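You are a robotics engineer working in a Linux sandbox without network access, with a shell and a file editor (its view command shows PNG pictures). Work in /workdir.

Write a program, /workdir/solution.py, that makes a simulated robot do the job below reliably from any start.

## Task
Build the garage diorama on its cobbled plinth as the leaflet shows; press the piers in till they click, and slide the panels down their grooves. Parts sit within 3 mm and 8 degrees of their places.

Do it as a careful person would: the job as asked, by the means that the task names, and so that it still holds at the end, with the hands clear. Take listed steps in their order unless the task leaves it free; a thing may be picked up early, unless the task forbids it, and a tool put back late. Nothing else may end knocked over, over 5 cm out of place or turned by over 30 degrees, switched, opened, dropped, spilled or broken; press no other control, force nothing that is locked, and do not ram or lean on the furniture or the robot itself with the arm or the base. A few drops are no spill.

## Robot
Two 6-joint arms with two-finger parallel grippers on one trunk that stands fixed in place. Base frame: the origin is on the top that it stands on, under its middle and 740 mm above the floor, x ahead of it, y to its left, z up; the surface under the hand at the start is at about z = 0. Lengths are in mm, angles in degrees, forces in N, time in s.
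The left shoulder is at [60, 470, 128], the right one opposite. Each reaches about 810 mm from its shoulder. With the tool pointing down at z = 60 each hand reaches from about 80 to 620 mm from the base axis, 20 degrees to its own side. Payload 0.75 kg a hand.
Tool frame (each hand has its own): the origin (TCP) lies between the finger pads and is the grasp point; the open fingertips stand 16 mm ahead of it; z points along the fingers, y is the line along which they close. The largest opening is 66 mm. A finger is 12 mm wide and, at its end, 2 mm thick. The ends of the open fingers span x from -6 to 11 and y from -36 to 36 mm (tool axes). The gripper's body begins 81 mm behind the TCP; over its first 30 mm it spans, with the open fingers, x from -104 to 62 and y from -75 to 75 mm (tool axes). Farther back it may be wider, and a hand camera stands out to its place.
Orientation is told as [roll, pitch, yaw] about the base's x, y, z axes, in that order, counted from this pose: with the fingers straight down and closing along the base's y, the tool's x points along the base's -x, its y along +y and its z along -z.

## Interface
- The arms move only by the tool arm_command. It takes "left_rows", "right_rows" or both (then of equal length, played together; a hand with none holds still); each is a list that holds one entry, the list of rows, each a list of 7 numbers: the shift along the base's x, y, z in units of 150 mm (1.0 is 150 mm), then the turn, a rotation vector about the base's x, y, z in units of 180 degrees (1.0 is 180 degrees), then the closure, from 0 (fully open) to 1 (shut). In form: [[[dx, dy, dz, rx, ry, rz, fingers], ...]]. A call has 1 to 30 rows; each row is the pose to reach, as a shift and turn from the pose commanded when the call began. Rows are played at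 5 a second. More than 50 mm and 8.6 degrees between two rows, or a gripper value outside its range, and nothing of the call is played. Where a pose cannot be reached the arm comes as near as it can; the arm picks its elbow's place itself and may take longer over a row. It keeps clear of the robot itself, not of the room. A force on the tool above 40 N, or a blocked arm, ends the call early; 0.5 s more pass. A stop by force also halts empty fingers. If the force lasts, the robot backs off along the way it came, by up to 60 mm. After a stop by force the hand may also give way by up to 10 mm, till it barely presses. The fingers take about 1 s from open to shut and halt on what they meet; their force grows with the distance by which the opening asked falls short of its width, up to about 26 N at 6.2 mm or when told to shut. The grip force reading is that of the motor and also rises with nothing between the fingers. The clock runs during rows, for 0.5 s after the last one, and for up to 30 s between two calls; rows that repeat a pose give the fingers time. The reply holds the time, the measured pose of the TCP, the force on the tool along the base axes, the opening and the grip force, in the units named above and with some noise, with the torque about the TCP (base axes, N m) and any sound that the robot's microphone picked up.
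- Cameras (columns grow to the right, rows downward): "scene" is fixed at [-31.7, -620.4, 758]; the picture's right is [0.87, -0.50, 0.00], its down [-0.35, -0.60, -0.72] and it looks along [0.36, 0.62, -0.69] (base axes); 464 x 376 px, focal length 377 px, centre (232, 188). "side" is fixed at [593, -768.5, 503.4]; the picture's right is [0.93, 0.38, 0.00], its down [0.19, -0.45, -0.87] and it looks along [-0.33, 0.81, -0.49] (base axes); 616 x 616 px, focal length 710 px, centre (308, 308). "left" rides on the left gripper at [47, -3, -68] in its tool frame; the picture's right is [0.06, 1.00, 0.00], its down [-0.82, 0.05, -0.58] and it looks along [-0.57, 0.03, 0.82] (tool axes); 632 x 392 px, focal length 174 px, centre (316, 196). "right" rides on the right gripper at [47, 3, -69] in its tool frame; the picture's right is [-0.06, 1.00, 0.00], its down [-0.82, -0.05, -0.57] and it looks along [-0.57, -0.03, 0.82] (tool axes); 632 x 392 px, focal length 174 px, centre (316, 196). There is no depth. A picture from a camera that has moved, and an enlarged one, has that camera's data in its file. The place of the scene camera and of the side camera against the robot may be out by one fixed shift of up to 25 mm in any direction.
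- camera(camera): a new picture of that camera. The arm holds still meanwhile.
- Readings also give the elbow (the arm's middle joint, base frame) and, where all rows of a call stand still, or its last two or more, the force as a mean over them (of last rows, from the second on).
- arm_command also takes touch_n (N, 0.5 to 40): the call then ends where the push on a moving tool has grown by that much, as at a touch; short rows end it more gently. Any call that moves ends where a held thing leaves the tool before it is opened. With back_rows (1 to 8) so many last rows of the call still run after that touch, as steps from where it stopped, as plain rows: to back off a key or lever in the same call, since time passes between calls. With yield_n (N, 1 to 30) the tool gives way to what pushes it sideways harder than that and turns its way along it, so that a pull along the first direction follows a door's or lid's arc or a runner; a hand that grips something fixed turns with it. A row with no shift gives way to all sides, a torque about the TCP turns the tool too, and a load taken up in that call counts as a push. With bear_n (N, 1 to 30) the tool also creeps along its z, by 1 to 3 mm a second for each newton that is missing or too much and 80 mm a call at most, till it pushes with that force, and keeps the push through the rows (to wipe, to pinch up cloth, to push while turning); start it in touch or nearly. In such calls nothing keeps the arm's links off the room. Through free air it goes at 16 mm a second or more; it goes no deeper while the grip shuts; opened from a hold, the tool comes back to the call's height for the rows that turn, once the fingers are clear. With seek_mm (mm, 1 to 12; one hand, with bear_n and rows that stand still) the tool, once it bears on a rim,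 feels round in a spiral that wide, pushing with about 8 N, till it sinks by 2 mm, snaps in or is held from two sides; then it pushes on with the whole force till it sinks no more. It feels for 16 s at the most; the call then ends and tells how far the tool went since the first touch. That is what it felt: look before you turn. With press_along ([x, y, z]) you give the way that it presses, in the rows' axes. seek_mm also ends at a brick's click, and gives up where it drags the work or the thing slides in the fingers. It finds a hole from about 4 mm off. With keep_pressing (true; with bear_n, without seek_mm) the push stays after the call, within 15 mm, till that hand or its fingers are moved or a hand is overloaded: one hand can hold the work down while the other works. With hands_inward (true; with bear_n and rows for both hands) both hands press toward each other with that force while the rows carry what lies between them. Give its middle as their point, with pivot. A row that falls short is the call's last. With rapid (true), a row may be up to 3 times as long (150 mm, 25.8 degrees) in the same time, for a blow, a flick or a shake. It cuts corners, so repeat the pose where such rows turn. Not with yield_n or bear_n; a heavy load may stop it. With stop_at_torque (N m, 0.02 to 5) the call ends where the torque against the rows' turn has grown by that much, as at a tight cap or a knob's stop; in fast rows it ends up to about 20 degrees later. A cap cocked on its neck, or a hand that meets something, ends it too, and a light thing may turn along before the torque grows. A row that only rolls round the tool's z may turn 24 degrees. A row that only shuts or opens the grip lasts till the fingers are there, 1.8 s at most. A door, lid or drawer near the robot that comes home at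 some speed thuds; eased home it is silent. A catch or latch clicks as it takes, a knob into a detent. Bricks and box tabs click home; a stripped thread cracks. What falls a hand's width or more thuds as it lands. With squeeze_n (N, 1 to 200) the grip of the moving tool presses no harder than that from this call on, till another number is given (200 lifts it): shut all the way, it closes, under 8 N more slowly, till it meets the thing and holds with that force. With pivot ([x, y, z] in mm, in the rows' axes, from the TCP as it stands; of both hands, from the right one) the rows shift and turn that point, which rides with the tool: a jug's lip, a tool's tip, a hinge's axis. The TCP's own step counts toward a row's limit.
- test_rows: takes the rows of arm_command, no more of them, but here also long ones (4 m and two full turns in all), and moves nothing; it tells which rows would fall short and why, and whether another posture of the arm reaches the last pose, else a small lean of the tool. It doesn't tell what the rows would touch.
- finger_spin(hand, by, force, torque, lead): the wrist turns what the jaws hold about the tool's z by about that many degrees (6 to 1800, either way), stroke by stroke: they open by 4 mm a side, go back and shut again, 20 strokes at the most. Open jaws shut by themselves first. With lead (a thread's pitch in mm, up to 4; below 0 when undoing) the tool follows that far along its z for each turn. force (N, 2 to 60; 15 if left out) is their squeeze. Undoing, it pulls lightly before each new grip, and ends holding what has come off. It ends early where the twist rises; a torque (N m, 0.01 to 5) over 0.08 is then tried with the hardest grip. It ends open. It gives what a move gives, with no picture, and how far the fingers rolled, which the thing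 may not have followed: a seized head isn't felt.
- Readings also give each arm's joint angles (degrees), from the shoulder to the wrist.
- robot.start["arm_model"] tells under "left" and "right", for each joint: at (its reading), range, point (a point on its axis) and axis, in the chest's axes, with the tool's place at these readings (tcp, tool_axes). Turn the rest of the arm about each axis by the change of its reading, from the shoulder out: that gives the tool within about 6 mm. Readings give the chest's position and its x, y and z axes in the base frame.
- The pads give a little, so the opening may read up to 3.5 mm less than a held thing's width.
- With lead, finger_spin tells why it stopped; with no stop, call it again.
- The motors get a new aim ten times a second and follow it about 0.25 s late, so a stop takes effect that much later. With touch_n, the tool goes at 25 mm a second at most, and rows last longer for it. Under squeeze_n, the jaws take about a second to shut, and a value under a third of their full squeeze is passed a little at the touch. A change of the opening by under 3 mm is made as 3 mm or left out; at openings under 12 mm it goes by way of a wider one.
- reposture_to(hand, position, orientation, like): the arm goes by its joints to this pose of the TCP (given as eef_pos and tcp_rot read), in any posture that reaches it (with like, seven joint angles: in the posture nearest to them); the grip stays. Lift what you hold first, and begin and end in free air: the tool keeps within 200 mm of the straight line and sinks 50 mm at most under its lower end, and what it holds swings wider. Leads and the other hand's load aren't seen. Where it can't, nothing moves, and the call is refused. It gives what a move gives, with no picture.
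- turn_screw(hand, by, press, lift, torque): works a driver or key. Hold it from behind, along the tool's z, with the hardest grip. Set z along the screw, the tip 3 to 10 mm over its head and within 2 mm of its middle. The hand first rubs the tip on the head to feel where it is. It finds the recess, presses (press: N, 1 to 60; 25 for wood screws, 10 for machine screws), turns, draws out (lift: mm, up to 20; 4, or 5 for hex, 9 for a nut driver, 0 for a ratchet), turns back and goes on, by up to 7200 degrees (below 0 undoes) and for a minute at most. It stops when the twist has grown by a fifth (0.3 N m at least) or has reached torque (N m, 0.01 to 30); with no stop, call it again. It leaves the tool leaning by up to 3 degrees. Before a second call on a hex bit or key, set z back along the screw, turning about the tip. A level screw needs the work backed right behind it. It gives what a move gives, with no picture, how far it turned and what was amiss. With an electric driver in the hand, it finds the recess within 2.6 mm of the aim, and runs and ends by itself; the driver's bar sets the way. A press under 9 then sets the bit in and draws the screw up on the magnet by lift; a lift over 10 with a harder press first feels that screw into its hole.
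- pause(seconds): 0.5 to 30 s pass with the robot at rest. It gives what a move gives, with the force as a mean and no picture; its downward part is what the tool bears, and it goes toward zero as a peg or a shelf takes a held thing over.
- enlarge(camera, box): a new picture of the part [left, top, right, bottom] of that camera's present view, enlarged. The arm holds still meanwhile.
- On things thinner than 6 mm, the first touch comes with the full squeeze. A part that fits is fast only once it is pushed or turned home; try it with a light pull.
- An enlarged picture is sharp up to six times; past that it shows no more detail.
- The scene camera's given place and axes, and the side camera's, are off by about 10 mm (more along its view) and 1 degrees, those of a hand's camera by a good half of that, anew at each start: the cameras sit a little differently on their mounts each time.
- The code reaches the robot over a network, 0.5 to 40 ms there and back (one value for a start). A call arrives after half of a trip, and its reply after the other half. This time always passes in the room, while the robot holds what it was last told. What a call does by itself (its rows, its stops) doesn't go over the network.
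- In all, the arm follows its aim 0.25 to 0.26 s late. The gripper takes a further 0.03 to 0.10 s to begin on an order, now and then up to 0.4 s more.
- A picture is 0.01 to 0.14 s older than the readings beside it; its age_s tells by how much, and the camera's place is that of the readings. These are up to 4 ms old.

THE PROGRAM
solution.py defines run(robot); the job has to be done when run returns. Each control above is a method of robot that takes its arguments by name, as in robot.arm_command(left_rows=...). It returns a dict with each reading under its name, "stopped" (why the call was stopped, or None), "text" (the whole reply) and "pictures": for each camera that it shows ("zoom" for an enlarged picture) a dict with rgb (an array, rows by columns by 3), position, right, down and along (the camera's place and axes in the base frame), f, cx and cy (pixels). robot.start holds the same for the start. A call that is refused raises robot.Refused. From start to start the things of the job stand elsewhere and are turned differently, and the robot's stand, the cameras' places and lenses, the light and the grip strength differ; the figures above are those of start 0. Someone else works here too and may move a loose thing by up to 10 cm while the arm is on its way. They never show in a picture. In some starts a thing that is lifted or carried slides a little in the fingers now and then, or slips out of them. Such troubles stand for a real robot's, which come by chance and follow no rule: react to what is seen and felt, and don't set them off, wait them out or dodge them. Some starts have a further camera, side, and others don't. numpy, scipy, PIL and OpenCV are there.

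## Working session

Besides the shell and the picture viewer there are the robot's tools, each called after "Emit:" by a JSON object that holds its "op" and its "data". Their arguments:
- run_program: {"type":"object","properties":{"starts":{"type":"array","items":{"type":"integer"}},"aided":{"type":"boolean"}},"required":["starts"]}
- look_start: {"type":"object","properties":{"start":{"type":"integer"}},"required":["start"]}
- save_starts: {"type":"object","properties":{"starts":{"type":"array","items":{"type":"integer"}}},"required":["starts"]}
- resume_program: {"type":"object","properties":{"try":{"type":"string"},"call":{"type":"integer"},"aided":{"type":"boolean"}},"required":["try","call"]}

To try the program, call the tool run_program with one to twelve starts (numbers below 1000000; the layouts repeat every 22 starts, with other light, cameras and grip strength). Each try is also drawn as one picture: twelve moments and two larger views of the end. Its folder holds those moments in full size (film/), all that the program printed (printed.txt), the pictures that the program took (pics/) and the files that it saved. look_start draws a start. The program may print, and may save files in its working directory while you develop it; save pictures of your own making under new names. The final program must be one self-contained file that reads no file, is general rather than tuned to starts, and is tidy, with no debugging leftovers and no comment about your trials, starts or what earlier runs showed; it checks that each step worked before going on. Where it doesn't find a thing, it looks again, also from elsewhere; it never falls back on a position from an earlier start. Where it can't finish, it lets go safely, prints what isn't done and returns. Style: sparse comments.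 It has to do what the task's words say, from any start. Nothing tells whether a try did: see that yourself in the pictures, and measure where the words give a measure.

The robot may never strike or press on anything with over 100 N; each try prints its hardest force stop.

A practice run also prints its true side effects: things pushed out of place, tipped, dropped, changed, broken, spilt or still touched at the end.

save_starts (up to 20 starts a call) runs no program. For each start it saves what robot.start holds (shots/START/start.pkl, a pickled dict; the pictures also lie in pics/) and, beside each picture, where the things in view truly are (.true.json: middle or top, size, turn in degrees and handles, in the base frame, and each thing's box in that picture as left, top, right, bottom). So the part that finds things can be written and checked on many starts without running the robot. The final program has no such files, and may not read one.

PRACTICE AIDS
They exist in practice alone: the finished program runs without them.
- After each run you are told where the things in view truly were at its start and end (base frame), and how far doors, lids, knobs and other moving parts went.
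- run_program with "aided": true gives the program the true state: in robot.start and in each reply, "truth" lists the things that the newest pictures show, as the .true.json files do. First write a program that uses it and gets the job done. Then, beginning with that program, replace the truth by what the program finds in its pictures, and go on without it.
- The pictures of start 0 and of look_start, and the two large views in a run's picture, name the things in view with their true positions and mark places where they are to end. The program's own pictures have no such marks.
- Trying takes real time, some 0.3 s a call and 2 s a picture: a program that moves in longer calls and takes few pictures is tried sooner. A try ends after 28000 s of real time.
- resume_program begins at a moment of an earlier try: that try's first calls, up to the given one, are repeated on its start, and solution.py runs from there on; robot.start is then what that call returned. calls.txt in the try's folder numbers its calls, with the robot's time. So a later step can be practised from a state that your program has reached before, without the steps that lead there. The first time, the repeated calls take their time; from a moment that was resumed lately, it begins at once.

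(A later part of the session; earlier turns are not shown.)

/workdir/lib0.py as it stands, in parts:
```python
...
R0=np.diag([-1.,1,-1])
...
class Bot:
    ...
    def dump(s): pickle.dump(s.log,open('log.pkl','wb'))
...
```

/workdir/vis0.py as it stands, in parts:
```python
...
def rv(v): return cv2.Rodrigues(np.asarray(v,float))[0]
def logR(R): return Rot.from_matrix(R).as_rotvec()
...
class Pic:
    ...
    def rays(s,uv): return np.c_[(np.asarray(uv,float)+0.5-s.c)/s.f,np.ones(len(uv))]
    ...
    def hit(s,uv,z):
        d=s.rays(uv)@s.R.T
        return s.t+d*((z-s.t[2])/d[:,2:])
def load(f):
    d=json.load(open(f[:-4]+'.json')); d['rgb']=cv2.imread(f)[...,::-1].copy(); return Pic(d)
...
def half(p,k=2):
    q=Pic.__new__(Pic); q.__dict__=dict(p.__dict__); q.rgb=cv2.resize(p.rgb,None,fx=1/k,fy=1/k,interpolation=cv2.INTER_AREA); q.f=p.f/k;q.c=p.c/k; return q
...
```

```bash
cd /workdir; cat > vis1.py <<'E'
from vis0 import *
MC=np.array([355.,15]); MH=np.array([165.,430]); OFF=np.array([5.,15]); ZM=5.
def chroma(rgb):
    l=np.log(rgb.astype(np.float32)+6); return l[...,0]-l[...,1],l[...,2]-l[...,1],l.mean(-1)
def pixgrid(p,st):
    H,W=p.rgb.shape[:2]; return np.stack(np.meshgrid(np.arange(st//2,W,st),np.arange(st//2,H,st)),-1).reshape(-1,2)
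def matmask(p):
    a,b,l=chroma(cv2.blur(p.rgb,(5,5)))
    uv=pixgrid(p,4); X=p.hit(uv,ZM); d=p.rays(uv)@p.R[2]
    A,B,L=a[uv[:,1],uv[:,0]],b[uv[:,1],uv[:,0]],l[uv[:,1],uv[:,0]]
    ok=(np.abs(X[:,:2]-MC)<MH).all(1)&(d<0)&(L>4.15)&(B-A>-0.12)&(B-A<.55)
    if ok.sum()<20: return None
    c=np.array([np.median(A[ok]),np.percentile(B[ok],60)])
    for _ in range(5):
        k=ok&(np.hypot(A-c[0],B-c[1])<.06); 
        if k.sum()>5: c=np.array([A[k].mean(),B[k].mean()])
    p.mc=c; p.ml=np.median(L[k]) if k.sum() else 4.6
    mat=(np.hypot(a-c[0],b-c[1])<.085)&(l>p.ml-.55)&(l<p.ml+.45)
    wood=(a-c[0]>.17)&(a-c[0]<.45)&(b-c[1]<-.3)&(l>p.ml-.1)
    return mat,wood
def ridges2(p,mask,sig=1.0):
    g=cv2.GaussianBlur(np.log(p.rgb.astype(np.float32).mean(2)+8),(0,0),sig)
    gx=cv2.Sobel(g,-1,1,0,ksize=1)/2;gy=cv2.Sobel(g,-1,0,1,ksize=1)/2
    xx=cv2.Sobel(g,-1,2,0,ksize=1);yy=cv2.Sobel(g,-1,0,2,ksize=1);xy=cv2.Sobel(gx,-1,0,1,ksize=1)/2
    rad=np.sqrt(((xx-yy)/2)**2+xy**2); lam=(xx+yy)/2-rad; pos=(xx+yy)/2+rad
    neg=np.maximum(-lam,0)
    a=cv2.GaussianBlur(neg*(yy-xx),(0,0),2);b=cv2.GaussianBlur(-neg*2*xy,(0,0),2)
    coh=np.hypot(a,b)/(cv2.GaussianBlur(neg*2*rad,(0,0),2)+1e-9)
    th=0.5*np.arctan2(b,a); nx,ny=np.cos(th),np.sin(th)
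    t=-(gx*nx+gy*ny)/np.minimum(lam,-1e-6)
    ok=(lam<-0.007)&(np.abs(t)<0.55)&(coh>.75)&(cv2.erode(mask.astype(np.uint8),np.ones((5,5)))>0)&(cv2.dilate(pos,np.ones((7,7)))<1.0*neg+.003)
    ok[:3]=ok[-3:]=False;ok[:,:3]=ok[:,-3:]=False
    v,u=np.nonzero(ok); n=np.c_[nx[ok],ny[ok]]
    return np.c_[u,v]+n*t[ok][:,None],n
def refine(p,R,t,uv,k,scales):
    r=p.rays(uv); ar=np.arange(len(r))
    for sc in scales:
        d=r@R.T; X=t+d*((ZM-t[2])/d[:,2:]); L=X.copy(); L[ar,k]=np.round((X[ar,k]-OFF[k])/20)*20+OFF[k]
        q=(L-t)@R; u=q[:,:2]/q[:,2:]*p.f+p.c-.5
        dr=np.eye(3)[1-k]@R; tg=dr[:,:2]-q[:,:2]/q[:,2:]*dr[:,2:]; nn=np.c_[-tg[:,1],tg[:,0]]/np.linalg.norm(tg,axis=1)[:,None]
        e=((u-uv)*nn).sum(1)
        g=np.c_[nn,-(nn*q[:,:2]).sum(1)/q[:,2]]*(p.f/q[:,2:])@R.T
        J=np.c_[-g,np.cross(g,L-t)]; ww=1/(1+(e/sc)**2)**2
        H=(J.T*ww)@J+np.diag([1e-2]*3+[10]*3); dx=-np.linalg.solve(H,(J.T*ww)@e); t=t+dx[:3]; R=rv(dx[3:])@R
    return R,t,e,H
def locate(p,verbose=False):
    mm=matmask(p)
    if mm is None: return None
    mat,wood=mm
    uv,n=ridges2(p,mat)
    d=p.rays(uv)@p.R.T; ok=d[:,2]<-0.45*np.linalg.norm(d,axis=1); X=p.hit(uv,ZM); ok&=(np.abs(X[:,:2]-MC)<MH+30).all(1)
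    uv,n=uv[ok],n[ok]
    if len(uv)<100: return None
    if len(uv)>2500: i=np.linspace(0,len(uv)-1,2500).astype(int); uv,n=uv[i],n[i]
    r=p.rays(uv); m=np.cross(r,np.c_[-n[:,1],n[:,0],np.zeros(len(n))]); m/=np.linalg.norm(m,axis=1)[:,None]
    R=p.R.copy()
    for sc in (0.12,0.08,0.05,0.04,0.03,0.03,0.03):
        M=m@R.T
        k=(np.abs(M[:,1])<np.abs(M[:,0])).astype(int); e=M[np.arange(len(M)),k]
        J=np.cross(M,np.eye(3)[k]); ww=1/(1+(e/sc)**2)**2
        R=rv(-np.linalg.solve((J.T*ww)@J+np.eye(3)*.5,(J.T*ww)@e+.5*logR(R@p.R.T)))@R
    keep=np.abs(e)<.06; r=r[keep];k=1-k[keep];uv=uv[keep]
    if min((k==0).sum(),(k==1).sum())<25: return None
    best=None; R1=R
    for dw in [(0,0),(1,0),(-1,0),(0,1),(0,-1),(1,1),(-1,-1),(1,-1),(-1,1)]:
        R=rv(np.radians([dw[0]*1.5,dw[1]*1.5,0]))@R1
        d=r[::3]@R.T; kk=k[::3]; s=-d[np.arange(len(d)),kk]/d[:,2]; wt=1/(1+(d[:,0]**2+d[:,1]**2)/d[:,2]**2)
        hs=(p.t[2]-ZM)*np.exp(np.linspace(-.12,.12,49))
        E=np.exp(2j*np.pi*hs[:,None]*s[None]/20)*wt
        A=np.stack([E[:,kk==0].sum(1),E[:,kk==1].sum(1)],1); i=np.abs(A).sum(1).argmax()
        t=p.t.copy(); t[2]=ZM+hs[i]
        ph=OFF-np.angle(A[i])/2/np.pi*20; t[:2]=ph+np.round((t[:2]-ph)/20)*20
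        z=p.f/173.5
        R,t,e,H=refine(p,R,t,uv,k,(3*z,2*z,1.5*z,z,.7*z,.5*z,.5,.4,.4))
        q=min((np.abs(e[k==0])<.7).mean(),(np.abs(e[k==1])<.7).mean())
        if best is None or q>best[0]: best=(q,R,t,e,H)
        if q>.85: break
    q,R,t,e,H=best
    g=pixgrid(p,3); d=p.rays(g)@R.T; X=(t+d*((ZM-t[2])/d[:,2:]))[:,:2]; near=d[:,2]<-0.3*np.linalg.norm(d,axis=1)
    M=X[mat[g[:,1],g[:,0]]&near]; W=X[wood[g[:,1],g[:,0]]&near]
    G=(t+(r@R.T)*((ZM-t[2])/(r@R.T)[:,2:]))[np.abs(e)<.7,:2]
    cs=[]
    for i in range(-2,3):
        for j in range(-2,3):
            s=np.array([i,j])*20.
            dm=(np.abs(M+s-MC)-MH).max(1); dw=(np.abs(W+s-MC)-MH).max(1)
            cs.append((((dm>2)&(dm<45)).sum()+(dw<-2).sum()*1+(np.abs(G+s-MC)>[153,403]).any(1).sum()+.03*((t[:2]+s-p.t[:2])**2).sum(),s))
    cs.sort(key=lambda c:c[0]); t=t+np.r_[cs[0][1],0]
    p.R,p.t=R,t
    return dict(n=len(e),q=q,margin=cs[1][0]-cs[0][0],C=np.linalg.inv(H)*.25**2*10)
E
cat > t5.py <<'E'
from vis1 import *
import sys,time
for run in ('runs/007_start2','runs/007_start9'):
    out=[];t0=time.time()
    for f in sorted(glob.glob(run+'/c*.png')):
        P=load(f); d=json.load(open(f[:-4]+'.json')); p=half(P); o=locate(p)
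        if o:
            P.R,P.t=p.R,p.t; o2=locate(P)
            if o2 and o2['q']>.7:
                out.append(dict(d,R=P.R,t=P.t,R0=P.R0,t0=P.t0,R1=p.R,t1=p.t,C=o2['C'],f=f,margin=o['margin'],qual=o['q']))
            if not o2 or o2['q']<.8 or o['q']<.8 or o['margin']<30: print(f[-8:],o['n'],round(o['q'],2),o2 and round(o2['q'],2),round(o['margin']),p.t0,(p.t-p.t0).round(1),np.degrees(logR(p.R@p.R0.T)).round(2))
        else: print(f,None)
    D=np.array([np.r_[o['t']-o['t1'],np.degrees(logR(o['R']@o['R1'].T))] for o in out])
    print(run,len(out),time.time()-t0,'1x-2x',np.median(np.abs(D),0).round(3),np.abs(D).max(0).round(2))
    pickle.dump(out,open(run+'/poses.pkl','wb'))
E
python3 t5.py
```

```text
c001.png 636 0.91 0.39 10 [387.9 211.4 246.2] [10.6  3.5  1. ] [-1.82  1.32 -0.46]
c003.png 639 0.98 0.27 17 [258.5 247.4 236.3] [ 4.3 -4.7  5.2] [-2.53  1.19  0.26]
c004.png 753 0.99 0.91 16 [366.5 116.1 298.8] [ 9.6  0.5 -0.6] [-1.48  2.2  -1.22]
c007.png 1166 0.96 0.84 25 [472.2 185.8 249. ] [ 3.4 -3.7  7.1] [-3.16  0.6  -0.33]
c008.png 909 0.36 0.15 168 [195.2 242.5 261.4] [20.7  5.7  7.3] [-1.04  6.15  2.11]
c010.png 1729 0.47 0.97 105 [289.9 344.9 283.7] [-4.2 26.4 -1.7] [-5.61  0.54  0.58]
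c011.png 923 0.92 0.89 10 [193.7 110.7 228.5] [7.5 6.9 2.7] [-0.13  2.24  0.22]
c013.png 2155 1.0 0.94 9 [422.1 153.8 256.2] [ 8.8  2.6 -2. ] [-1.17  2.54 -0.01]
c017.png 801 0.91 0.96 18 [241.1 114.8 265.5] [9.7 4.9 1.5] [-1.49  2.13 -0.74]
c018.png 1719 0.99 0.17 179 [381.1 280.4 288.9] [ 0.2 10.1  4.8] [-2.6   1.64 -0.77]
c021.png 2245 0.97 0.96 9 [255.5  38.6 240. ] [ 3.1 -3.  -0.1] [-1.27  2.84 -0.28]
c024.png 1421 0.98 0.89 12 [242.2 249.9 270.1] [6.6 4.6 2.2] [-0.87  2.22 -0.07]
c025.png 314 0.97 0.34 9 [400.6 231.2 268.9] [14.   2.6  1. ] [-1.05  2.11 -0.46]
c026.png 1097 0.46 0.3 4 [242.9 -29.5 277.8] [  5.1  28.2 -17.4] [-5.55  4.24 -0.09]
c027.png 1301 0.99 0.88 18 [220.8 108.6 265.7] [8.3 6.6 3.2] [-0.39  2.76 -0.41]
c030.png 893 0.95 0.92 29 [210.1 117.1 235.9] [-5.3  6.4  2.4] [-0.64  4.    0.39]
c032.png 523 0.98 0.99 5 [313.9 141.6 263.9] [9.7 6.2 2.4] [-0.59  2.37 -0.18]
c033.png 549 0.33 0.14 52 [299.1  87.  316.6] [-10.1   4.3   7.4] [-1.92  3.3   1.89]
c034.png 1634 0.99 0.9 3 [321.4 175.4 249.5] [6.7 7.8 2.7] [-0.68  2.69  0.04]
c035.png 2080 0.22 0.12 14 [203.7 170.  242.7] [ 6.1 10.7 23.4] [-6.04  3.5   0.72]
c042.png 805 0.98 0.48 135 [366.3 408.6 281.4] [5.9 7.2 0.8] [-2.13  0.07 -0.33]
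c043.png 1336 0.8 0.78 14 [423.1 216.2 216.6] [7.7 0.9 4.8] [-2.11  0.69  0.5 ]
c044.png 2274 0.2 0.96 6 [237.2  51.6 251.7] [23.1 17.   6.7] [-5.03  6.8  -2.14]
c055.png 1493 1.0 0.98 14 [ 292.9 -256.8  269.1] [-9.   0.4  0.1] [ 1.5   2.32 -1.8 ]
c057.png 1303 0.99 0.96 16 [ 261.6 -124.   262.2] [ 3.4  5.4 -0.6] [ 1.32  1.8  -1.83]
c058.png 477 0.76 0.91 11 [ 355.  -298.3  298.9] [-16.9 -79.1  12.4] [15.05  0.57 -1.53]
c060.png 1224 1.0 0.99 27 [ 259.3 -126.4  320.4] [-3.9  1.5 -2.6] [ 1.31  2.33 -1.53]
c061.png 1943 0.98 0.9 10 [ 237.5 -222.1  250.2] [-2.7  6.   2.7] [ 1.38  2.21 -1.88]
c062.png 860 0.98 0.92 19 [ 319.  -421.4  275.7] [-5.2  6.5  3. ] [ 2.68  1.58 -1.12]
c065.png 1361 0.45 0.78 24 [ 396.  -307.3  244.9] [-29.5 -14.4  12.1] [ 4.79 -2.69 -3.42]
c067.png 2085 1.0 0.82 6 [ 257.3 -176.4  223.2] [6.2 6.6 6.6] [ 1.4   2.   -1.77]
c069.png 1411 0.98 0.57 25 [391.2 -52.1 310.5] [-2.9 -5.  -5.6] [ 2.06  3.07 -1.31]
c072.png 844 0.98 0.88 26 [ 258.1 -223.3  271.2] [-9.5 -2.7  3. ] [ 1.27  2.72 -1.37]
c074.png 1171 0.98 0.94 6 [ 238.7 -225.8  262.4] [-0.8  6.   1. ] [ 1.63  2.19 -1.96]
c080.png 383 0.95 0.96 11 [277.5 -93.2 231.3] [-0.5  5.8  8.5] [ 1.26  1.97 -1.63]
c082.png 1590 0.94 0.81 12 [ 342.8 -259.3  233.1] [-2.3  5.9  1.3] [ 1.46  1.71 -1.95]
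c083.png 999 0.53 0.26 8 [ 270.6 -198.4  304.4] [12.3 12.6  0.9] [-1.3   2.01 -0.77]
runs/007_start2 79 22.727039337158203 1x-2x [0.209 0.174 0.112 0.04  0.046 0.012] [37.32 71.81 13.37 13.61  4.33  2.18]
c001.png 674 0.92 0.9 3 [389.  211.4 245.5] [ 0.9 -5.7 -5. ] [ 1.88 -3.78 -1.82]
c003.png 1043 0.97 0.61 6 [260.4 247.  239.8] [-2.1 -8.5  4.6] [ 0.32 -5.02 -2.02]
c004.png 816 0.99 0.92 2 [368.6 117.2 300.1] [ -3.3 -12.5   1.7] [ 0.08 -4.02 -2.09]
c007.png 1590 0.96 0.85 1 [472.  186.1 250.2] [-6.   9.9  3.3] [ 1.37 -4.8  -1.4 ]
c011.png 648 0.86 0.91 9 [194.7 111.7 231.9] [-1.3 -7.7  3.4] [-0.95 -3.52 -3.44]
c017.png 726 0.87 0.97 6 [240.5 114.  268.1] [-2.  -7.4 -3.3] [-0.68 -3.96 -2.08]
c018.png 1968 0.5 0.96 126 [381.9 282.8 292.7] [ -8.1 -11.3  -6. ] [ 3.57 -3.61 -3.17]
c024.png 1419 0.99 0.89 4 [244.3 251.6 274. ] [ 1.5 -5.5  1.4] [ 0.09 -3.9  -3.13]
c025.png 391 0.62 0.33 7 [403.8 229.8 271.3] [-10.4   3.6  29.8] [ 5.82 -4.85 -3.58]
c026.png 1210 0.92 0.3 17 [243.6 -30.6 280.6] [-19.1  -4.3   3.5] [-1.55 -3.92 -3.98]
c027.png 1063 0.96 0.91 9 [221.5 107.5 267.4] [-1.2 -6.   0.2] [-0.85 -3.37 -2.81]
c030.png 808 0.96 0.96 17 [211.2 114.9 239.1] [-11.3  -3.5   3.2] [-1.61 -2.86 -4.03]
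c031.png 1926 0.99 0.92 30 [257.2 205.4 241. ] [-4.3 -1.6  1.5] [-0.28 -2.61 -3.76]
c032.png 544 0.96 0.97 0 [317.8 142.1 267.7] [ 0.4 14.9  2.2] [ 0.46 -4.03 -2.62]
c034.png 1598 0.99 0.93 3 [322.8 175.2 253.4] [-1.  -5.7  2.4] [ 0.39 -3.31 -3.4 ]
c035.png 1710 0.32 0.25 11 [205.4 171.8 247. ] [ 1.7  3.9 14.1] [-2.19 -2.37 -3.26]
c037.png 760 0.96 0.91 28 [200.1  92.1 233.8] [-10.6  -2.1   0.6] [-1.68 -3.29 -3.24]
c043.png 1558 0.75 0.61 1 [424.8 218.2 219.5] [-2.4  9.   6.8] [ 2.06 -4.83 -2.54]
c044.png 2351 0.23 0.91 68 [238.4  53.  254. ] [-1.  36.  13.7] [-3.96 -1.68 -4.45]
c046.png 901 0.97 0.99 30 [191.4 -72.  251.6] [-4.6 -7.9 11.2] [ 2.14  6.05 -1.39]
c047.png 1921 0.99 0.97 2 [ 278.  -130.8  302.4] [ 9.4  4.6 10. ] [3.31 5.31 0.78]
c050.png 1262 0.99 0.99 26 [ 289.2 -229.6  262. ] [-2.1 -6.2 18.2] [ 5.46  4.26 -0.98]
c053.png 2135 0.34 0.97 118 [ 331.5 -173.4  301.7] [  0.3 -34.7  14. ] [ 7.08  4.78 -0.63]
c055.png 1431 0.99 0.96 10 [ 292.5 -257.5  273.4] [ 5.3 -2.5  2.6] [ 4.46  4.58 -0.76]
c057.png 1567 0.99 0.97 5 [ 261.3 -125.4  266.8] [  1.8 -14.5   7. ] [ 1.63  5.65 -1.15]
c058.png 1172 0.4 0.9 213 [ 353.2 -301.6  298.8] [ -8.6 -41.3  14.8] [11.9   0.37 -0.87]
c060.png 1177 1.0 0.99 7 [ 258.9 -126.1  323.6] [ 9.4 -9.3  4.7] [2.01 5.76 0.27]
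c061.png 2332 1.0 0.88 3 [ 237.3 -222.   252.1] [ 6.2 -8.7  7.1] [ 3.46  4.79 -0.95]
c062.png 1242 0.99 0.9 7 [ 320.6 -422.5  280.2] [ 9.6 -4.   7.2] [ 6.35  0.05 -0.41]
c063.png 1242 0.99 0.16 10 [ 281.3 -111.   290.8] [  2.5 -17.   17.2] [4.69 3.98 0.02]
c064.png 2059 0.36 0.19 42 [318.6 -74.9 272.2] [ 9.4 -0.9 16.9] [ 3.5   4.13 -2.14]
c066.png 2371 0.99 0.99 13 [ 263.1 -369.9  256.5] [ 2.3 15.6 19.9] [ 6.92  0.7  -1.61]
c067.png 2067 0.99 0.85 3 [ 257.8 -177.3  227.1] [ 5.9  7.6 10.6] [ 4.67  3.43 -1.47]
c068.png 762 0.98 0.97 30 [ 274.  -408.   272.9] [ 4.2 -3.7 -0.5] [ 4.88  3.97 -1.38]
c069.png 1592 0.99 0.37 5 [390.4 -54.3 315.9] [ 9.3 -8.4  2.1] [2.53 4.99 0.44]
c072.png 845 0.98 0.77 38 [ 257.6 -221.   275.5] [ 4.3 -0.2  8.3] [ 4.69  4.24 -0.57]
c074.png 1584 0.99 0.96 3 [ 238.  -228.3  266.9] [2.2 7.8 5.9] [ 2.47  4.9  -1.33]
c076.png 332 0.97 0.99 23 [ 418.7 -411.7  313.3] [ 8.4  9.3 -1.2] [6.3  1.87 0.16]
c080.png 365 0.92 0.94 3 [277.6 -95.2 236.5] [ 5.8  7.3 10.6] [ 3.37  3.6  -0.9 ]
c081.png 981 0.99 0.24 167 [ 399.5 -379.8  321.4] [ -0.4 -17.    9.8] [5.91 0.32 0.5 ]
c082.png 2327 0.96 0.78 3 [ 341.7 -258.2  234.2] [ 9.4 -8.9  2.6] [ 5.34  3.94 -1.24]
c083.png 1042 0.45 0.19 157 [ 269.8 -201.1  305.7] [ -2.3 -20.4  19.9] [6.25 3.71 1.54]
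c086.png 1845 0.36 0.17 2 [ 252.3 -219.6  254.5] [ 24.3 -12.2  23.9] [4.05 5.91 1.15]
c087.png 1833 0.99 0.94 19 [ 268.9 -240.1  252.8] [ 0.5 27.9  5. ] [ 2.24  5.32 -2.21]
c089.png 1850 0.6 0.28 12 [ 309.3 -214.   256.8] [ 4.3 -2.5 10.6] [ 5.9   4.66 -1.34]
runs/007_start9 78 20.021702527999878 1x-2x [0.245 0.178 0.089 0.026 0.05  0.012] [ 7.79 50.2   8.59  6.64  3.76  1.38]
```

```bash
cd /workdir; python3 - <<'E'
s=open('vis1.py').read()
old=s[s.index("    g=cv2.GaussianBlur(np.log"):s.index("    rad=np.sqrt")]
new='''    g=np.log(p.rgb.astype(np.float32).mean(2)+8)
    x=np.arange(-4,5.); k0=np.exp(-x*x/2/sig**2); k0/=k0.sum(); k1=x*k0/sig**2; k2=(x*x/sig**2-1)*k0/sig**2; k2-=k2.sum()*k0
    F=lambda a,b:cv2.sepFilter2D(g,-1,a,b)
    gx,gy,xx,yy,xy=F(k1,k0),F(k0,k1),F(k2,k0),F(k0,k2),F(k1,k1)
'''
s=s.replace(old,new).replace("sig=1.0","sig=1.1").replace("(0,0),2)","(0,0),2.5)")
open('vis1.py','w').write(s)
s=open('t5.py').read().replace(" or o['margin']<30","")
open('t5.py','w').write(s)
E
python3 t5.py
cat > kin0.py <<'E'
from vis0 import *
L1=np.array([60.,0,300]);L2=300.;L3=200.
def Rz(a): c,s=np.cos(a),np.sin(a); return np.array([[c,-s,0],[s,c,0],[0,0,1.]])
def Ry(a): c,s=np.cos(a),np.sin(a); return np.array([[c,0,s],[0,1,0],[-s,0,c]])
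def fk(q,s,full=False):
    S=np.array([60,-470.*s,128]); A=Rz(s*q[0]); B=A@Ry(q[1]); E=S+B@L1; C=B@Ry(q[2]); W=E+C[:,2]*L2; D=C@Rz(s*q[3]); F=D@Ry(q[4]); R=F@Rz(s*q[5]); p=W+R[:,2]*L3
    if full: return p,R,np.array([S,S,E,W,W,W]),np.array([s*A[:,2],A[:,1],A[:,1],s*C[:,2],D[:,1],s*R[:,2]])
    return p,R
def ik(p,R,s,q):
    q=q.copy()
    for _ in range(8):
        pp,RR,O,A=fk(q,s,True); J=np.r_[np.cross(A,pp-O).T,A.T]
        q+=np.linalg.solve(J,np.r_[p-pp,logR(R@RR.T)])
    return q
E
cat > t6.py <<'E'
from kin0 import *
from scipy.optimize import least_squares
R0=np.diag([-1.,1,-1])
np.set_printoptions(suppress=True,linewidth=160,precision=2)
for run in ('runs/007_start2','runs/007_start9'):
  D=pickle.load(open(run+'/poses.pkl','rb'))
  for h,s in(('left',-1),('right',1)):
    d=[o for o in D if o['hand']==h]; E=[];M=[]
    for o in d:
        q=np.radians(np.delete(o['q'],2)); p,R=fk(q,s); Rr=Rot.from_euler('xyz',o['rot'],degrees=True).as_matrix()@R0
        E.append(np.r_[p-o['tcp'],np.degrees(logR(R@Rr.T))]); M.append(np.r_[(o['t0']-o['tcp'])@Rr,np.degrees(logR(Rr.T@o['R0']))])
    print(h,'fk',np.mean(E,0),np.std(E,0),'mount',np.mean(M,0),np.std(M,0))
    mt=np.mean(M,0)[:3]; mR=rv(np.radians(np.mean(M,0)[3:]))
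    for o in d:
        R=o['R0']@mR.T; o['qq']=ik(o['t0']-R@mt,R,s,np.radians(np.delete(o['q'],2)))
    def grav(q):
        p,R,O,A=fk(q,s,True); pts=[(O[1]+O[2])/2,(O[2]+O[3])/2,O[3]+R[:,2]*90]; ms=[.8,.8,.9]; first=[1,2,5]
        t=np.zeros(6)
        for c,m,k in zip(pts,ms,first):
            t[:k+1]+=(np.cross(c-O[:k+1],[0,0,-9.81*m])*A[:k+1]).sum(1)/1000
        return t
    def model(x,o,mode):
        t=grav(o['qq']); q=o['qq']+np.radians(x[:6])
        if mode>0: q=q+np.radians(x[12:18])*t
        if mode>1: q=q+np.radians(x[18:24])*np.tanh(t/.1)
        if mode>2: q=q+np.radians(x[24:30])*(o['qq']-qm)
        p,R=fk(q,s); return p+R@(mt+x[6:9]),R@rv(np.radians(x[9:12]))@mR
    qm=np.mean([o['qq'] for o in d],0)
    for mode in range(4):
        def res(x,raw=False):
            r=[]
            for o in d:
                t,R=model(x,o,mode); e=o['t']-t; e[:2]=(e[:2]+10)%20-10 if wrap else e[:2]
                r.append(np.r_[e,np.degrees(logR(o['R']@R.T))])
            r=np.array(r)
            return r if raw else np.r_[(r*[1,1,1,4,4,4]).ravel(),x*.1]
        if mode==0: x=np.zeros(30)
        for wrap in ((False,True) if mode==0 else (True,)): x=least_squares(res,x,loss='soft_l1').x
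        r=res(x,True); print('  mode',mode,'rms',np.median(np.abs(r),0)*1.48,'max',np.abs(r).max(0)); 
        if mode: print('     off',x[:6],'cam',x[6:12],'\n     comp',x[12:18],'bl',x[18:24],'gain',x[24:])
E
python3 t6.py
```

```text
c010.png 1227 0.99 0.47 136 [289.9 344.9 283.7] [1.2 7.8 2.6] [-1.89  1.43 -0.38]
c026.png 732 0.94 0.45 35 [242.9 -29.5 277.8] [-0.1  5.1 -1.9] [-0.1   3.12  0.13]
c033.png 164 0.46 0.23 9 [299.1  87.  316.6] [-27.5  -3.   26.1] [ 3.17 -0.44  0.79]
c043.png 1175 0.75 0.78 13 [423.1 216.2 216.6] [ 8.8 -0.4  3.1] [-1.87  1.08  0.43]
c065.png 1067 0.97 0.77 172 [ 396.  -307.3  244.9] [ 7.7 -8.6 -1.5] [ 1.17  1.61 -1.33]
runs/007_start2 87 21.742231369018555 1x-2x [0.228 0.198 0.128 0.041 0.05  0.008] [ 5.88 20.05  3.38  1.24  1.39  0.19]
c007.png 1311 0.98 0.8 0 [472.  186.1 250.2] [-6.3  9.7  3.4] [ 1.41 -4.86 -1.41]
c026.png 774 0.99 0.48 19 [243.6 -30.6 280.6] [-19.2  -5.3   4.1] [-1.34 -3.92 -4.  ]
c043.png 1372 0.77 0.53 1 [424.8 218.2 219.5] [-2.4  9.1  6.8] [ 2.04 -4.83 -2.54]
c082.png 2330 0.95 0.76 4 [ 341.7 -258.2  234.2] [ 9.4 -9.   2.6] [ 5.35  3.95 -1.23]
runs/007_start9 88 21.77570343017578 1x-2x [0.246 0.157 0.104 0.027 0.05  0.009] [ 4.7  40.09  2.29  0.51  1.11  0.15]
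left fk [ 0.28 -0.21 -0.32  0.02  0.01 -0.03] [0.26 0.23 0.3  0.06 0.06 0.06] mount [ 48.34  -2.81 -67.78 -28.1  -26.47  83.64] [0.16 0.17 0.17 0.05 0.05 0.04]
  mode 0 rms [0.93 0.84 0.69 0.12 0.2  0.08] max [1.58 1.49 1.27 0.37 0.43 0.19]
  mode 1 rms [0.93 0.77 0.68 0.15 0.17 0.08] max [1.54 1.45 1.24 0.38 0.43 0.18]
     off [-1.37 -0.01 -0.46  3.03  0.88 -3.04] cam [ 0.55  5.58 -0.29 -0.61  0.23 -1.24] 
     comp [0.   0.   0.03 0.   0.3  0.  ] bl [0. 0. 0. 0. 0. 0.] gain [0. 0. 0. 0. 0. 0.]
  mode 2 rms [0.93 0.74 0.65 0.16 0.16 0.08] max [1.5  1.46 1.24 0.37 0.43 0.18]
     off [-1.37 -0.   -0.23  3.03  0.89 -3.04] cam [ 0.55  5.58 -0.28 -0.61  0.23 -1.24] 
     comp [ 0.    0.    0.03 -0.05  0.04  0.  ] bl [-0.   -0.   -0.23  0.02  0.07  0.  ] gain [0. 0. 0. 0. 0. 0.]
  mode 3 rms [0.75 0.86 0.69 0.15 0.14 0.08] max [1.53 1.49 1.28 0.39 0.41 0.21]
     off [-1.38 -0.36  0.08  3.01  0.87 -3.04] cam [ 0.57  5.59 -0.37 -0.61  0.24 -1.24] 
     comp [ 0.    0.14 -0.13  1.66  0.13 -0.  ] bl [ 0.   -0.36  0.08  0.04  0.08  0.  ] gain [ 0.04 -0.9  -0.11  1.34  0.02 -0.01]
right fk [ 0.25  0.27 -0.27 -0.01  0.01  0.04] [0.19 0.23 0.3  0.05 0.06 0.06] mount [ 48.06   3.22 -68.4  -26.86 -28.55  90.24] [0.18 0.17 0.14 0.04 0.05 0.04]
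  mode 0 rms [0.92 0.96 0.88 0.26 0.15 0.1 ] max [2.65 2.13 1.9  0.66 0.42 0.19]
  mode 1 rms [0.88 0.97 0.81 0.26 0.16 0.09] max [2.49 2.26 1.66 0.73 0.37 0.19]
     off [-1.17  0.39  0.37  2.28  1.07  1.39] cam [-8.29  2.43  1.07  0.22 -0.5  -0.9 ] 
     comp [-0.   -0.04 -0.23  0.05  0.23  0.  ] bl [0. 0. 0. 0. 0. 0.] gain [0. 0. 0. 0. 0. 0.]
  mode 2 rms [0.84 1.01 0.81 0.26 0.13 0.09] max [2.54 2.28 1.65 0.73 0.37 0.18]
     off [-1.17  0.19  0.19  2.28  1.07  1.39] cam [-8.29  2.44  1.06  0.22 -0.5  -0.9 ] 
     comp [-0.   -0.04 -0.23 -0.29  0.16 -0.  ] bl [0.   0.19 0.19 0.1  0.02 0.  ] gain [0. 0. 0. 0. 0. 0.]
  mode 3 rms [0.97 1.07 0.71 0.24 0.15 0.09] max [2.75 2.43 1.51 0.77 0.4  0.25]
     off [-1.17  0.87 -0.33  2.74  0.99  1.4 ] cam [-8.33  2.48  0.96  0.22 -0.5  -0.92] 
     comp [ 0.   -0.3   0.06  5.27 -0.42  0.  ] bl [-0.    0.87 -0.32  0.08  0.01  0.  ] gain [-0.13  1.41 -0.16  4.05 -0.38  0.  ]
left fk [ 0.3  -0.25 -0.37  0.01  0.   -0.05] [0.23 0.24 0.31 0.06 0.06 0.06] mount [ 48.35  -2.81 -67.76 -28.11 -26.42  83.52] [0.13 0.18 0.16 0.07 0.04 0.04]
  mode 0 rms [1.81 2.68 1.6  0.2  0.26 0.14] max [3.69 4.53 2.7  0.51 0.51 0.4 ]
  mode 1 rms [1.47 2.87 0.8  0.34 0.14 0.09] max [2.78 4.36 2.11 0.66 0.29 0.31]
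     off [ 2.11 -1.4   2.23 -2.92 -2.73 -1.46] cam [-0.91  2.82 -1.49 -0.1   0.57 -0.8 ] 
     comp [ 0.    0.09 -0.32  1.16 -0.08  0.  ] bl [0. 0. 0. 0. 0. 0.] gain [0. 0. 0. 0. 0. 0.]
  mode 2 rms [1.59 2.86 0.85 0.31 0.15 0.1 ] max [2.74 4.56 2.   0.68 0.33 0.3 ]
     off [ 2.11 -0.69  1.12 -2.93 -2.73 -1.47] cam [-0.89  2.82 -1.51 -0.1   0.58 -0.8 ] 
     comp [-0.    0.09 -0.33  0.12 -0.03 -0.  ] bl [ 0.   -0.69  1.12  0.28 -0.01  0.  ] gain [0. 0. 0. 0. 0. 0.]
  mode 3 rms [1.79 2.76 0.76 0.31 0.14 0.13] max [2.99 3.94 1.76 0.62 0.37 0.39]
     off [ 2.08 -0.98  1.35 -2.91 -2.7  -1.48] cam [-0.84  2.81 -1.22 -0.09  0.58 -0.79] 
     comp [-0.    0.2  -0.46 -2.24 -0.64 -0.  ] bl [ 0.   -0.98  1.35  0.27 -0.02 -0.  ] gain [ 0.15 -0.82 -0.21 -1.8  -0.6  -0.01]
right fk [ 0.25  0.24 -0.31 -0.01  0.02  0.05] [0.25 0.24 0.3  0.06 0.07 0.04] mount [ 48.04   3.2  -68.44 -26.89 -28.5   90.09] [0.14 0.15 0.13 0.06 0.05 0.04]
  mode 0 rms [3.05 1.67 1.1  0.34 0.28 0.19] max [3.99 2.84 2.73 0.9  0.55 0.35]
  mode 1 rms [3.08 1.55 0.79 0.35 0.27 0.16] max [4.37 2.93 2.34 1.   0.55 0.36]
     off [-2.77 -0.61  1.92  6.25  1.09 -3.35] cam [ 3.49 -5.27 -5.72  0.58  0.29  0.9 ] 
     comp [ 0.    0.02 -0.46  0.09  0.62  0.  ] bl [0. 0. 0. 0. 0. 0.] gain [0. 0. 0. 0. 0. 0.]
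  mode 2 rms [3.01 1.36 0.77 0.34 0.3  0.18] max [4.35 2.89 2.37 0.95 0.55 0.36]
     off [-2.77 -0.31  0.96  6.26  1.06 -3.35] cam [ 3.48 -5.25 -5.76  0.57  0.29  0.89] 
     comp [ 0.    0.02 -0.46 -0.52  0.85  0.  ] bl [-0.   -0.31  0.96  0.2  -0.08  0.  ] gain [0. 0. 0. 0. 0. 0.]
  mode 3 rms [2.23 1.96 0.93 0.33 0.3  0.17] max [3.68 3.37 2.4  0.87 0.58 0.48]
     off [-2.75  1.07  0.    6.76  0.93 -3.34] cam [ 3.35 -5.3  -5.47  0.58  0.3   0.91] 
     comp [-0.   -0.5   0.05  5.14 -0.72  0.  ] bl [ 0.    1.07  0.    0.19 -0.15  0.  ] gain [ 0.16  2.33 -0.83  4.14 -1.33 -0.  ]
```

```bash
cd /workdir; cat > t7.py <<'E'
from kin0 import *
from vis1 import *
import sys
R0=np.diag([-1.,1,-1])
np.set_printoptions(suppress=True,linewidth=170,precision=2)
run='runs/007_start9'
log=pickle.load(open(run+'/log.pkl','rb'))
files=sorted(f for f in glob.glob(run+'/pics/*t.png') if '000_' not in f)
cams=[l for l in log if l['name']=='camera']; print(len(files),len(cams))
s=-1; mt=np.array([48.35,-2.81,-67.76]); mR=rv(np.radians([-28.11,-26.42,83.52]))
ref=None
for f,l in zip(files,cams):
    if 'left' not in f: continue
    p=load(f); r=l['reply']
    if ref is not None: p.t=p.t+ref[0]; p.R=ref[1]@p.R
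    o=locate(p); ref=(p.t-p.t0,p.R@p.R0.T)
    q0=np.radians(np.delete(r['left_joint angles'],2)) if 'left_joint angles' in r else q0
    R=p.R0@mR.T; qm=ik(p.t0-R@mt,R,s,q0)
    R=p.R@mR.T; qt=ik(p.t-R@mt,R,s,q0)
    qc=ik(*l['cmd']['left'],s,q0)
    if 'b' not in dir(): b=(qm,qt,qc)
    print(l['cmd']['left'][0]-[350,110,130],'cmd',np.degrees(qc-b[0])[[0,1,2,4,5]],'meas',np.degrees(qm-b[0])[[0,1,2,4,5]],'true-meas',np.degrees(qt-b[1]-qm+b[0]))
E
python3 t7.py
```

```text
64 64Traceback (most recent call last):
  File "/workdir/t7.py", line 17, in <module>
    q0=np.radians(np.delete(r['left_joint angles'],2)) if 'left_joint angles' in r else q0
                                                                                        ^^
NameError: name 'q0' is not defined. Did you mean: 'R0'?
```

```bash
cd /workdir; sed -i "s/^ref=None/ref=None; q0=np.radians([52.,20,78,0,82,52])/" t7.py; python3 t7.py
```

```text
64 64
[3. 0. 0.] cmd [-0.22  0.56 -0.68  0.21 -0.07] meas [0. 0. 0. 0. 0.] true-meas [0. 0. 0. 0. 0. 0.]
[6. 0. 0.] cmd [-0.51  0.95 -1.28  0.43 -0.35] meas [-0.31  0.39 -0.45  0.08 -0.31] true-meas [-0.04  0.05 -0.04  0.04  0.01 -0.06]
[9. 0. 0.] cmd [-0.79  1.33 -1.89  0.66 -0.64] meas [-0.78  0.87 -1.14  0.34 -0.74] true-meas [-0.06  0.02  0.06  0.06 -0.06 -0.06]
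[12.  0.  0.] cmd [-1.07  1.72 -2.51  0.89 -0.92] meas [-0.94  1.23 -1.74  0.52 -0.89] true-meas [-0.01  0.    0.05 -0.04 -0.07 -0.  ]
[9. 0. 0.] cmd [-0.79  1.33 -1.89  0.66 -0.64] meas [-0.95  1.22 -1.72  0.53 -0.89] true-meas [-0.01  0.04 -0.   -0.01 -0.04 -0.02]
[6. 0. 0.] cmd [-0.51  0.95 -1.28  0.43 -0.35] meas [-0.64  1.22 -0.95  0.43 -0.71] true-meas [-0.02  0.06 -0.05 -0.   -0.01 -0.03]
[3. 0. 0.] cmd [-0.22  0.56 -0.68  0.21 -0.07] meas [-0.29  1.22 -0.59  0.27 -0.39] true-meas [-0.03  0.08 -0.09  0.04  0.04 -0.04]
[0. 0. 0.] cmd [ 0.07  0.19 -0.09 -0.    0.22] meas [-0.09  1.17  0.08 -0.04 -0.15] true-meas [ 0.04 -0.01  0.01 -0.02 -0.06  0.04]
[-3.  0.  0.] cmd [ 0.36 -0.19  0.5  -0.21  0.51] meas [ 0.24  0.81  0.64 -0.2   0.25] true-meas [-0.02  0.04 -0.07  0.02  0.   -0.04]
[-6.  0.  0.] cmd [ 0.65 -0.56  1.07 -0.42  0.81] meas [ 0.55  0.28  1.33 -0.44  0.55] true-meas [-0.02  0.11 -0.16  0.03  0.06 -0.04]
[-9.  0.  0.] cmd [ 0.95 -0.92  1.64 -0.62  1.1 ] meas [ 0.71  0.03  1.86 -0.78  0.72] true-meas [ 0.02  0.09 -0.13  0.04  0.04 -0.02]
[-12.   0.   0.] cmd [ 1.24 -1.29  2.2  -0.82  1.4 ] meas [ 1.11 -0.26  2.27 -0.87  1.07] true-meas [ 0.01  0.05 -0.09  0.03 -0.01 -0.02]
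[-9.  0.  0.] cmd [ 0.95 -0.92  1.64 -0.62  1.1 ] meas [ 1.12 -0.24  2.24 -0.86  1.08] true-meas [ 0.04  0.01 -0.01 -0.01 -0.06  0.01]
[-6.  0.  0.] cmd [ 0.65 -0.56  1.07 -0.42  0.81] meas [ 0.76 -0.24  1.75 -0.76  0.84] true-meas [ 0.07 -0.01 -0.   -0.05 -0.07  0.05]
[-3.  0.  0.] cmd [ 0.36 -0.19  0.5  -0.21  0.51] meas [ 0.55 -0.19  1.31 -0.59  0.62] true-meas [ 0.01  0.03 -0.02  0.   -0.01 -0.  ]
[0. 0. 0.] cmd [ 0.07  0.19 -0.09 -0.    0.22] meas [ 0.16 -0.18  0.64 -0.28  0.2 ] true-meas [ 0.01  0.02  0.02  0.07 -0.04 -0.02]
[0. 3. 0.] cmd [-0.17 -0.28  0.64 -0.26 -0.01] meas [-0.09 -0.18  0.67 -0.25 -0.1 ] true-meas [ 0.02  0.03 -0.02 -0.   -0.04 -0.01]
[0. 6. 0.] cmd [-0.41 -0.74  1.36 -0.52 -0.25] meas [-0.28 -0.18  1.27 -0.35 -0.28] true-meas [-0.03  0.02  0.02  0.06 -0.05 -0.06]
[0. 9. 0.] cmd [-0.64 -1.2   2.06 -0.77 -0.49] meas [-0.62 -0.26  1.97 -0.57 -0.62] true-meas [-0.02  0.05 -0.09  0.03  0.06 -0.05]
[ 0. 12.  0.] cmd [-0.89 -1.65  2.76 -1.02 -0.73] meas [-0.71 -0.65  2.54 -0.72 -0.71] true-meas [-0.01 -0.01  0.03 -0.04 -0.09 -0.01]
[0. 9. 0.] cmd [-0.64 -1.2   2.06 -0.77 -0.49] meas [-0.72 -0.71  2.62 -0.78 -0.72] true-meas [-0.   -0.03  0.05 -0.04 -0.1   0.  ]
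[0. 6. 0.] cmd [-0.41 -0.74  1.36 -0.52 -0.25] meas [-0.67 -0.64  2.11 -0.73 -0.71] true-meas [-0.01 -0.03  0.07  0.01 -0.08 -0.03]
[0. 3. 0.] cmd [-0.17 -0.28  0.64 -0.26 -0.01] meas [-0.32 -0.7   1.4  -0.54 -0.4 ] true-meas [ 0.    0.02  0.01  0.   -0.07 -0.01]
[0. 0. 0.] cmd [ 0.07  0.19 -0.09 -0.    0.22] meas [-0.04 -0.46  0.69 -0.17 -0.08] true-meas [ 0.02  0.05 -0.03  0.03 -0.02  0.01]
[ 0. -3.  0.] cmd [ 0.3   0.65 -0.82  0.27  0.45] meas [ 0.14  0.15 -0.19  0.07  0.14] true-meas [-0.01  0.07 -0.07  0.03 -0.   -0.03]
[ 0. -6.  0.] cmd [ 0.53  1.13 -1.57  0.54  0.68] meas [ 0.38  0.59 -0.84  0.31  0.41] true-meas [-0.02  0.11 -0.11  0.06  0.03 -0.06]
[ 0. -9.  0.] cmd [ 0.76  1.61 -2.32  0.82  0.91] meas [ 0.6   1.03 -1.59  0.59  0.61] true-meas [ 0.02  0.06 -0.02  0.04 -0.03  0.  ]
[  0. -12.   0.] cmd [ 0.98  2.09 -3.09  1.1   1.14] meas [ 0.9   1.54 -2.37  0.82  0.88] true-meas [ 0.04  0.07 -0.04 -0.01 -0.04  0.04]
[ 0. -9.  0.] cmd [ 0.76  1.61 -2.32  0.82  0.91] meas [ 0.9   1.57 -2.41  0.83  0.88] true-meas [ 0.01  0.1  -0.1   0.04  0.03 -0.01]
[ 0. -6.  0.] cmd [ 0.53  1.13 -1.57  0.54  0.68] meas [ 0.61  1.58 -1.72  0.56  0.69] true-meas [-0.01  0.1  -0.09  0.04  0.04 -0.03]
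[ 0. -3.  0.] cmd [ 0.3   0.65 -0.82  0.27  0.45] meas [ 0.29  1.57 -0.66  0.25  0.38] true-meas [-0.03  0.1  -0.1   0.07  0.05 -0.06]
[0. 0. 0.] cmd [ 0.07  0.19 -0.09 -0.    0.22] meas [ 0.11  1.34 -0.27  0.08  0.18] true-meas [ 0.    0.05 -0.02  0.02 -0.02 -0.  ]
[0. 0. 3.] cmd [ 0.07  0.08 -0.5   0.52  0.22] meas [ 0.09  1.09 -0.05  0.02  0.13] true-meas [-0.02  0.06 -0.08  0.07  0.03 -0.04]
[0. 0. 6.] cmd [ 0.07 -0.02 -0.92  1.04  0.22] meas [ 0.12  0.85 -0.06  0.7   0.15] true-meas [-0.04  0.07 -0.08  0.05  0.01 -0.04]
[0. 0. 9.] cmd [ 0.07 -0.12 -1.35  1.57  0.22] meas [ 0.1   0.86 -0.52  1.18  0.11] true-meas [-0.04  0.07 -0.05  0.09 -0.02 -0.03]
[ 0.  0. 12.] cmd [ 0.07 -0.21 -1.79  2.1   0.22] meas [ 0.1   0.85 -0.99  1.66  0.13] true-meas [ 0.01 -0.02  0.07 -0.   -0.08  0.02]
[0. 0. 9.] cmd [ 0.07 -0.12 -1.35  1.57  0.22] meas [ 0.1   0.87 -1.    1.5   0.14] true-meas [ 0.02 -0.01  0.04 -0.   -0.05  0.02]
[0. 0. 6.] cmd [ 0.07 -0.02 -0.92  1.04  0.22] meas [ 0.13  0.85 -0.94  1.16  0.16] true-meas [-0.04  0.01  0.03  0.04 -0.06 -0.04]
[0. 0. 3.] cmd [ 0.07  0.08 -0.5   0.52  0.22] meas [ 0.12  0.79 -0.44  0.44  0.15] true-meas [-0.01  0.1  -0.15  0.02  0.08 -0.01]
[0. 0. 0.] cmd [ 0.07  0.19 -0.09 -0.    0.22] meas [0.12 0.82 0.05 0.1  0.16] true-meas [-0.02  0.05 -0.09  0.03  0.02 -0.04]
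[ 0.  0. -3.] cmd [ 0.07  0.3   0.32 -0.52  0.22] meas [ 0.09  0.85  0.7  -0.67  0.14] true-meas [ 0.03 -0.01  0.01 -0.01 -0.03  0.  ]
[ 0.  0. -6.] cmd [ 0.07  0.42  0.72 -1.04  0.22] meas [ 0.11  0.83  0.73 -0.92  0.15] true-meas [ 0.01  0.01 -0.    0.01 -0.03 -0.01]
[ 0.  0. -9.] cmd [ 0.07  0.54  1.11 -1.55  0.22] meas [ 0.09  0.81  1.25 -1.47  0.13] true-meas [ 0.01  0.05 -0.05  0.04 -0.01 -0.02]
[  0.   0. -12.] cmd [ 0.07  0.67  1.5  -2.07  0.22] meas [ 0.09  0.76  1.68 -1.89  0.14] true-meas [ 0.03  0.1  -0.13 -0.    0.04 -0.02]
[ 0.  0. -9.] cmd [ 0.07  0.54  1.11 -1.55  0.22] meas [ 0.09  0.76  1.68 -1.89  0.14] true-meas [ 0.04  0.08 -0.1  -0.01  0.   -0.01]
[ 0.  0. -6.] cmd [ 0.07  0.42  0.72 -1.04  0.22] meas [ 0.11  0.81  1.58 -1.41  0.16] true-meas [ 0.02  0.   -0.02 -0.01 -0.01 -0.  ]
[ 0.  0. -3.] cmd [ 0.07  0.3   0.32 -0.52  0.22] meas [ 0.1   0.83  1.39 -1.08  0.13] true-meas [ 0.02  0.02 -0.04 -0.01 -0.02  0.01]
[0. 0. 0.] cmd [ 0.07  0.19 -0.09 -0.    0.22] meas [ 0.11  0.81  0.78 -0.32  0.15] true-meas [-0.01  0.03 -0.03  0.02 -0.01 -0.02]
```

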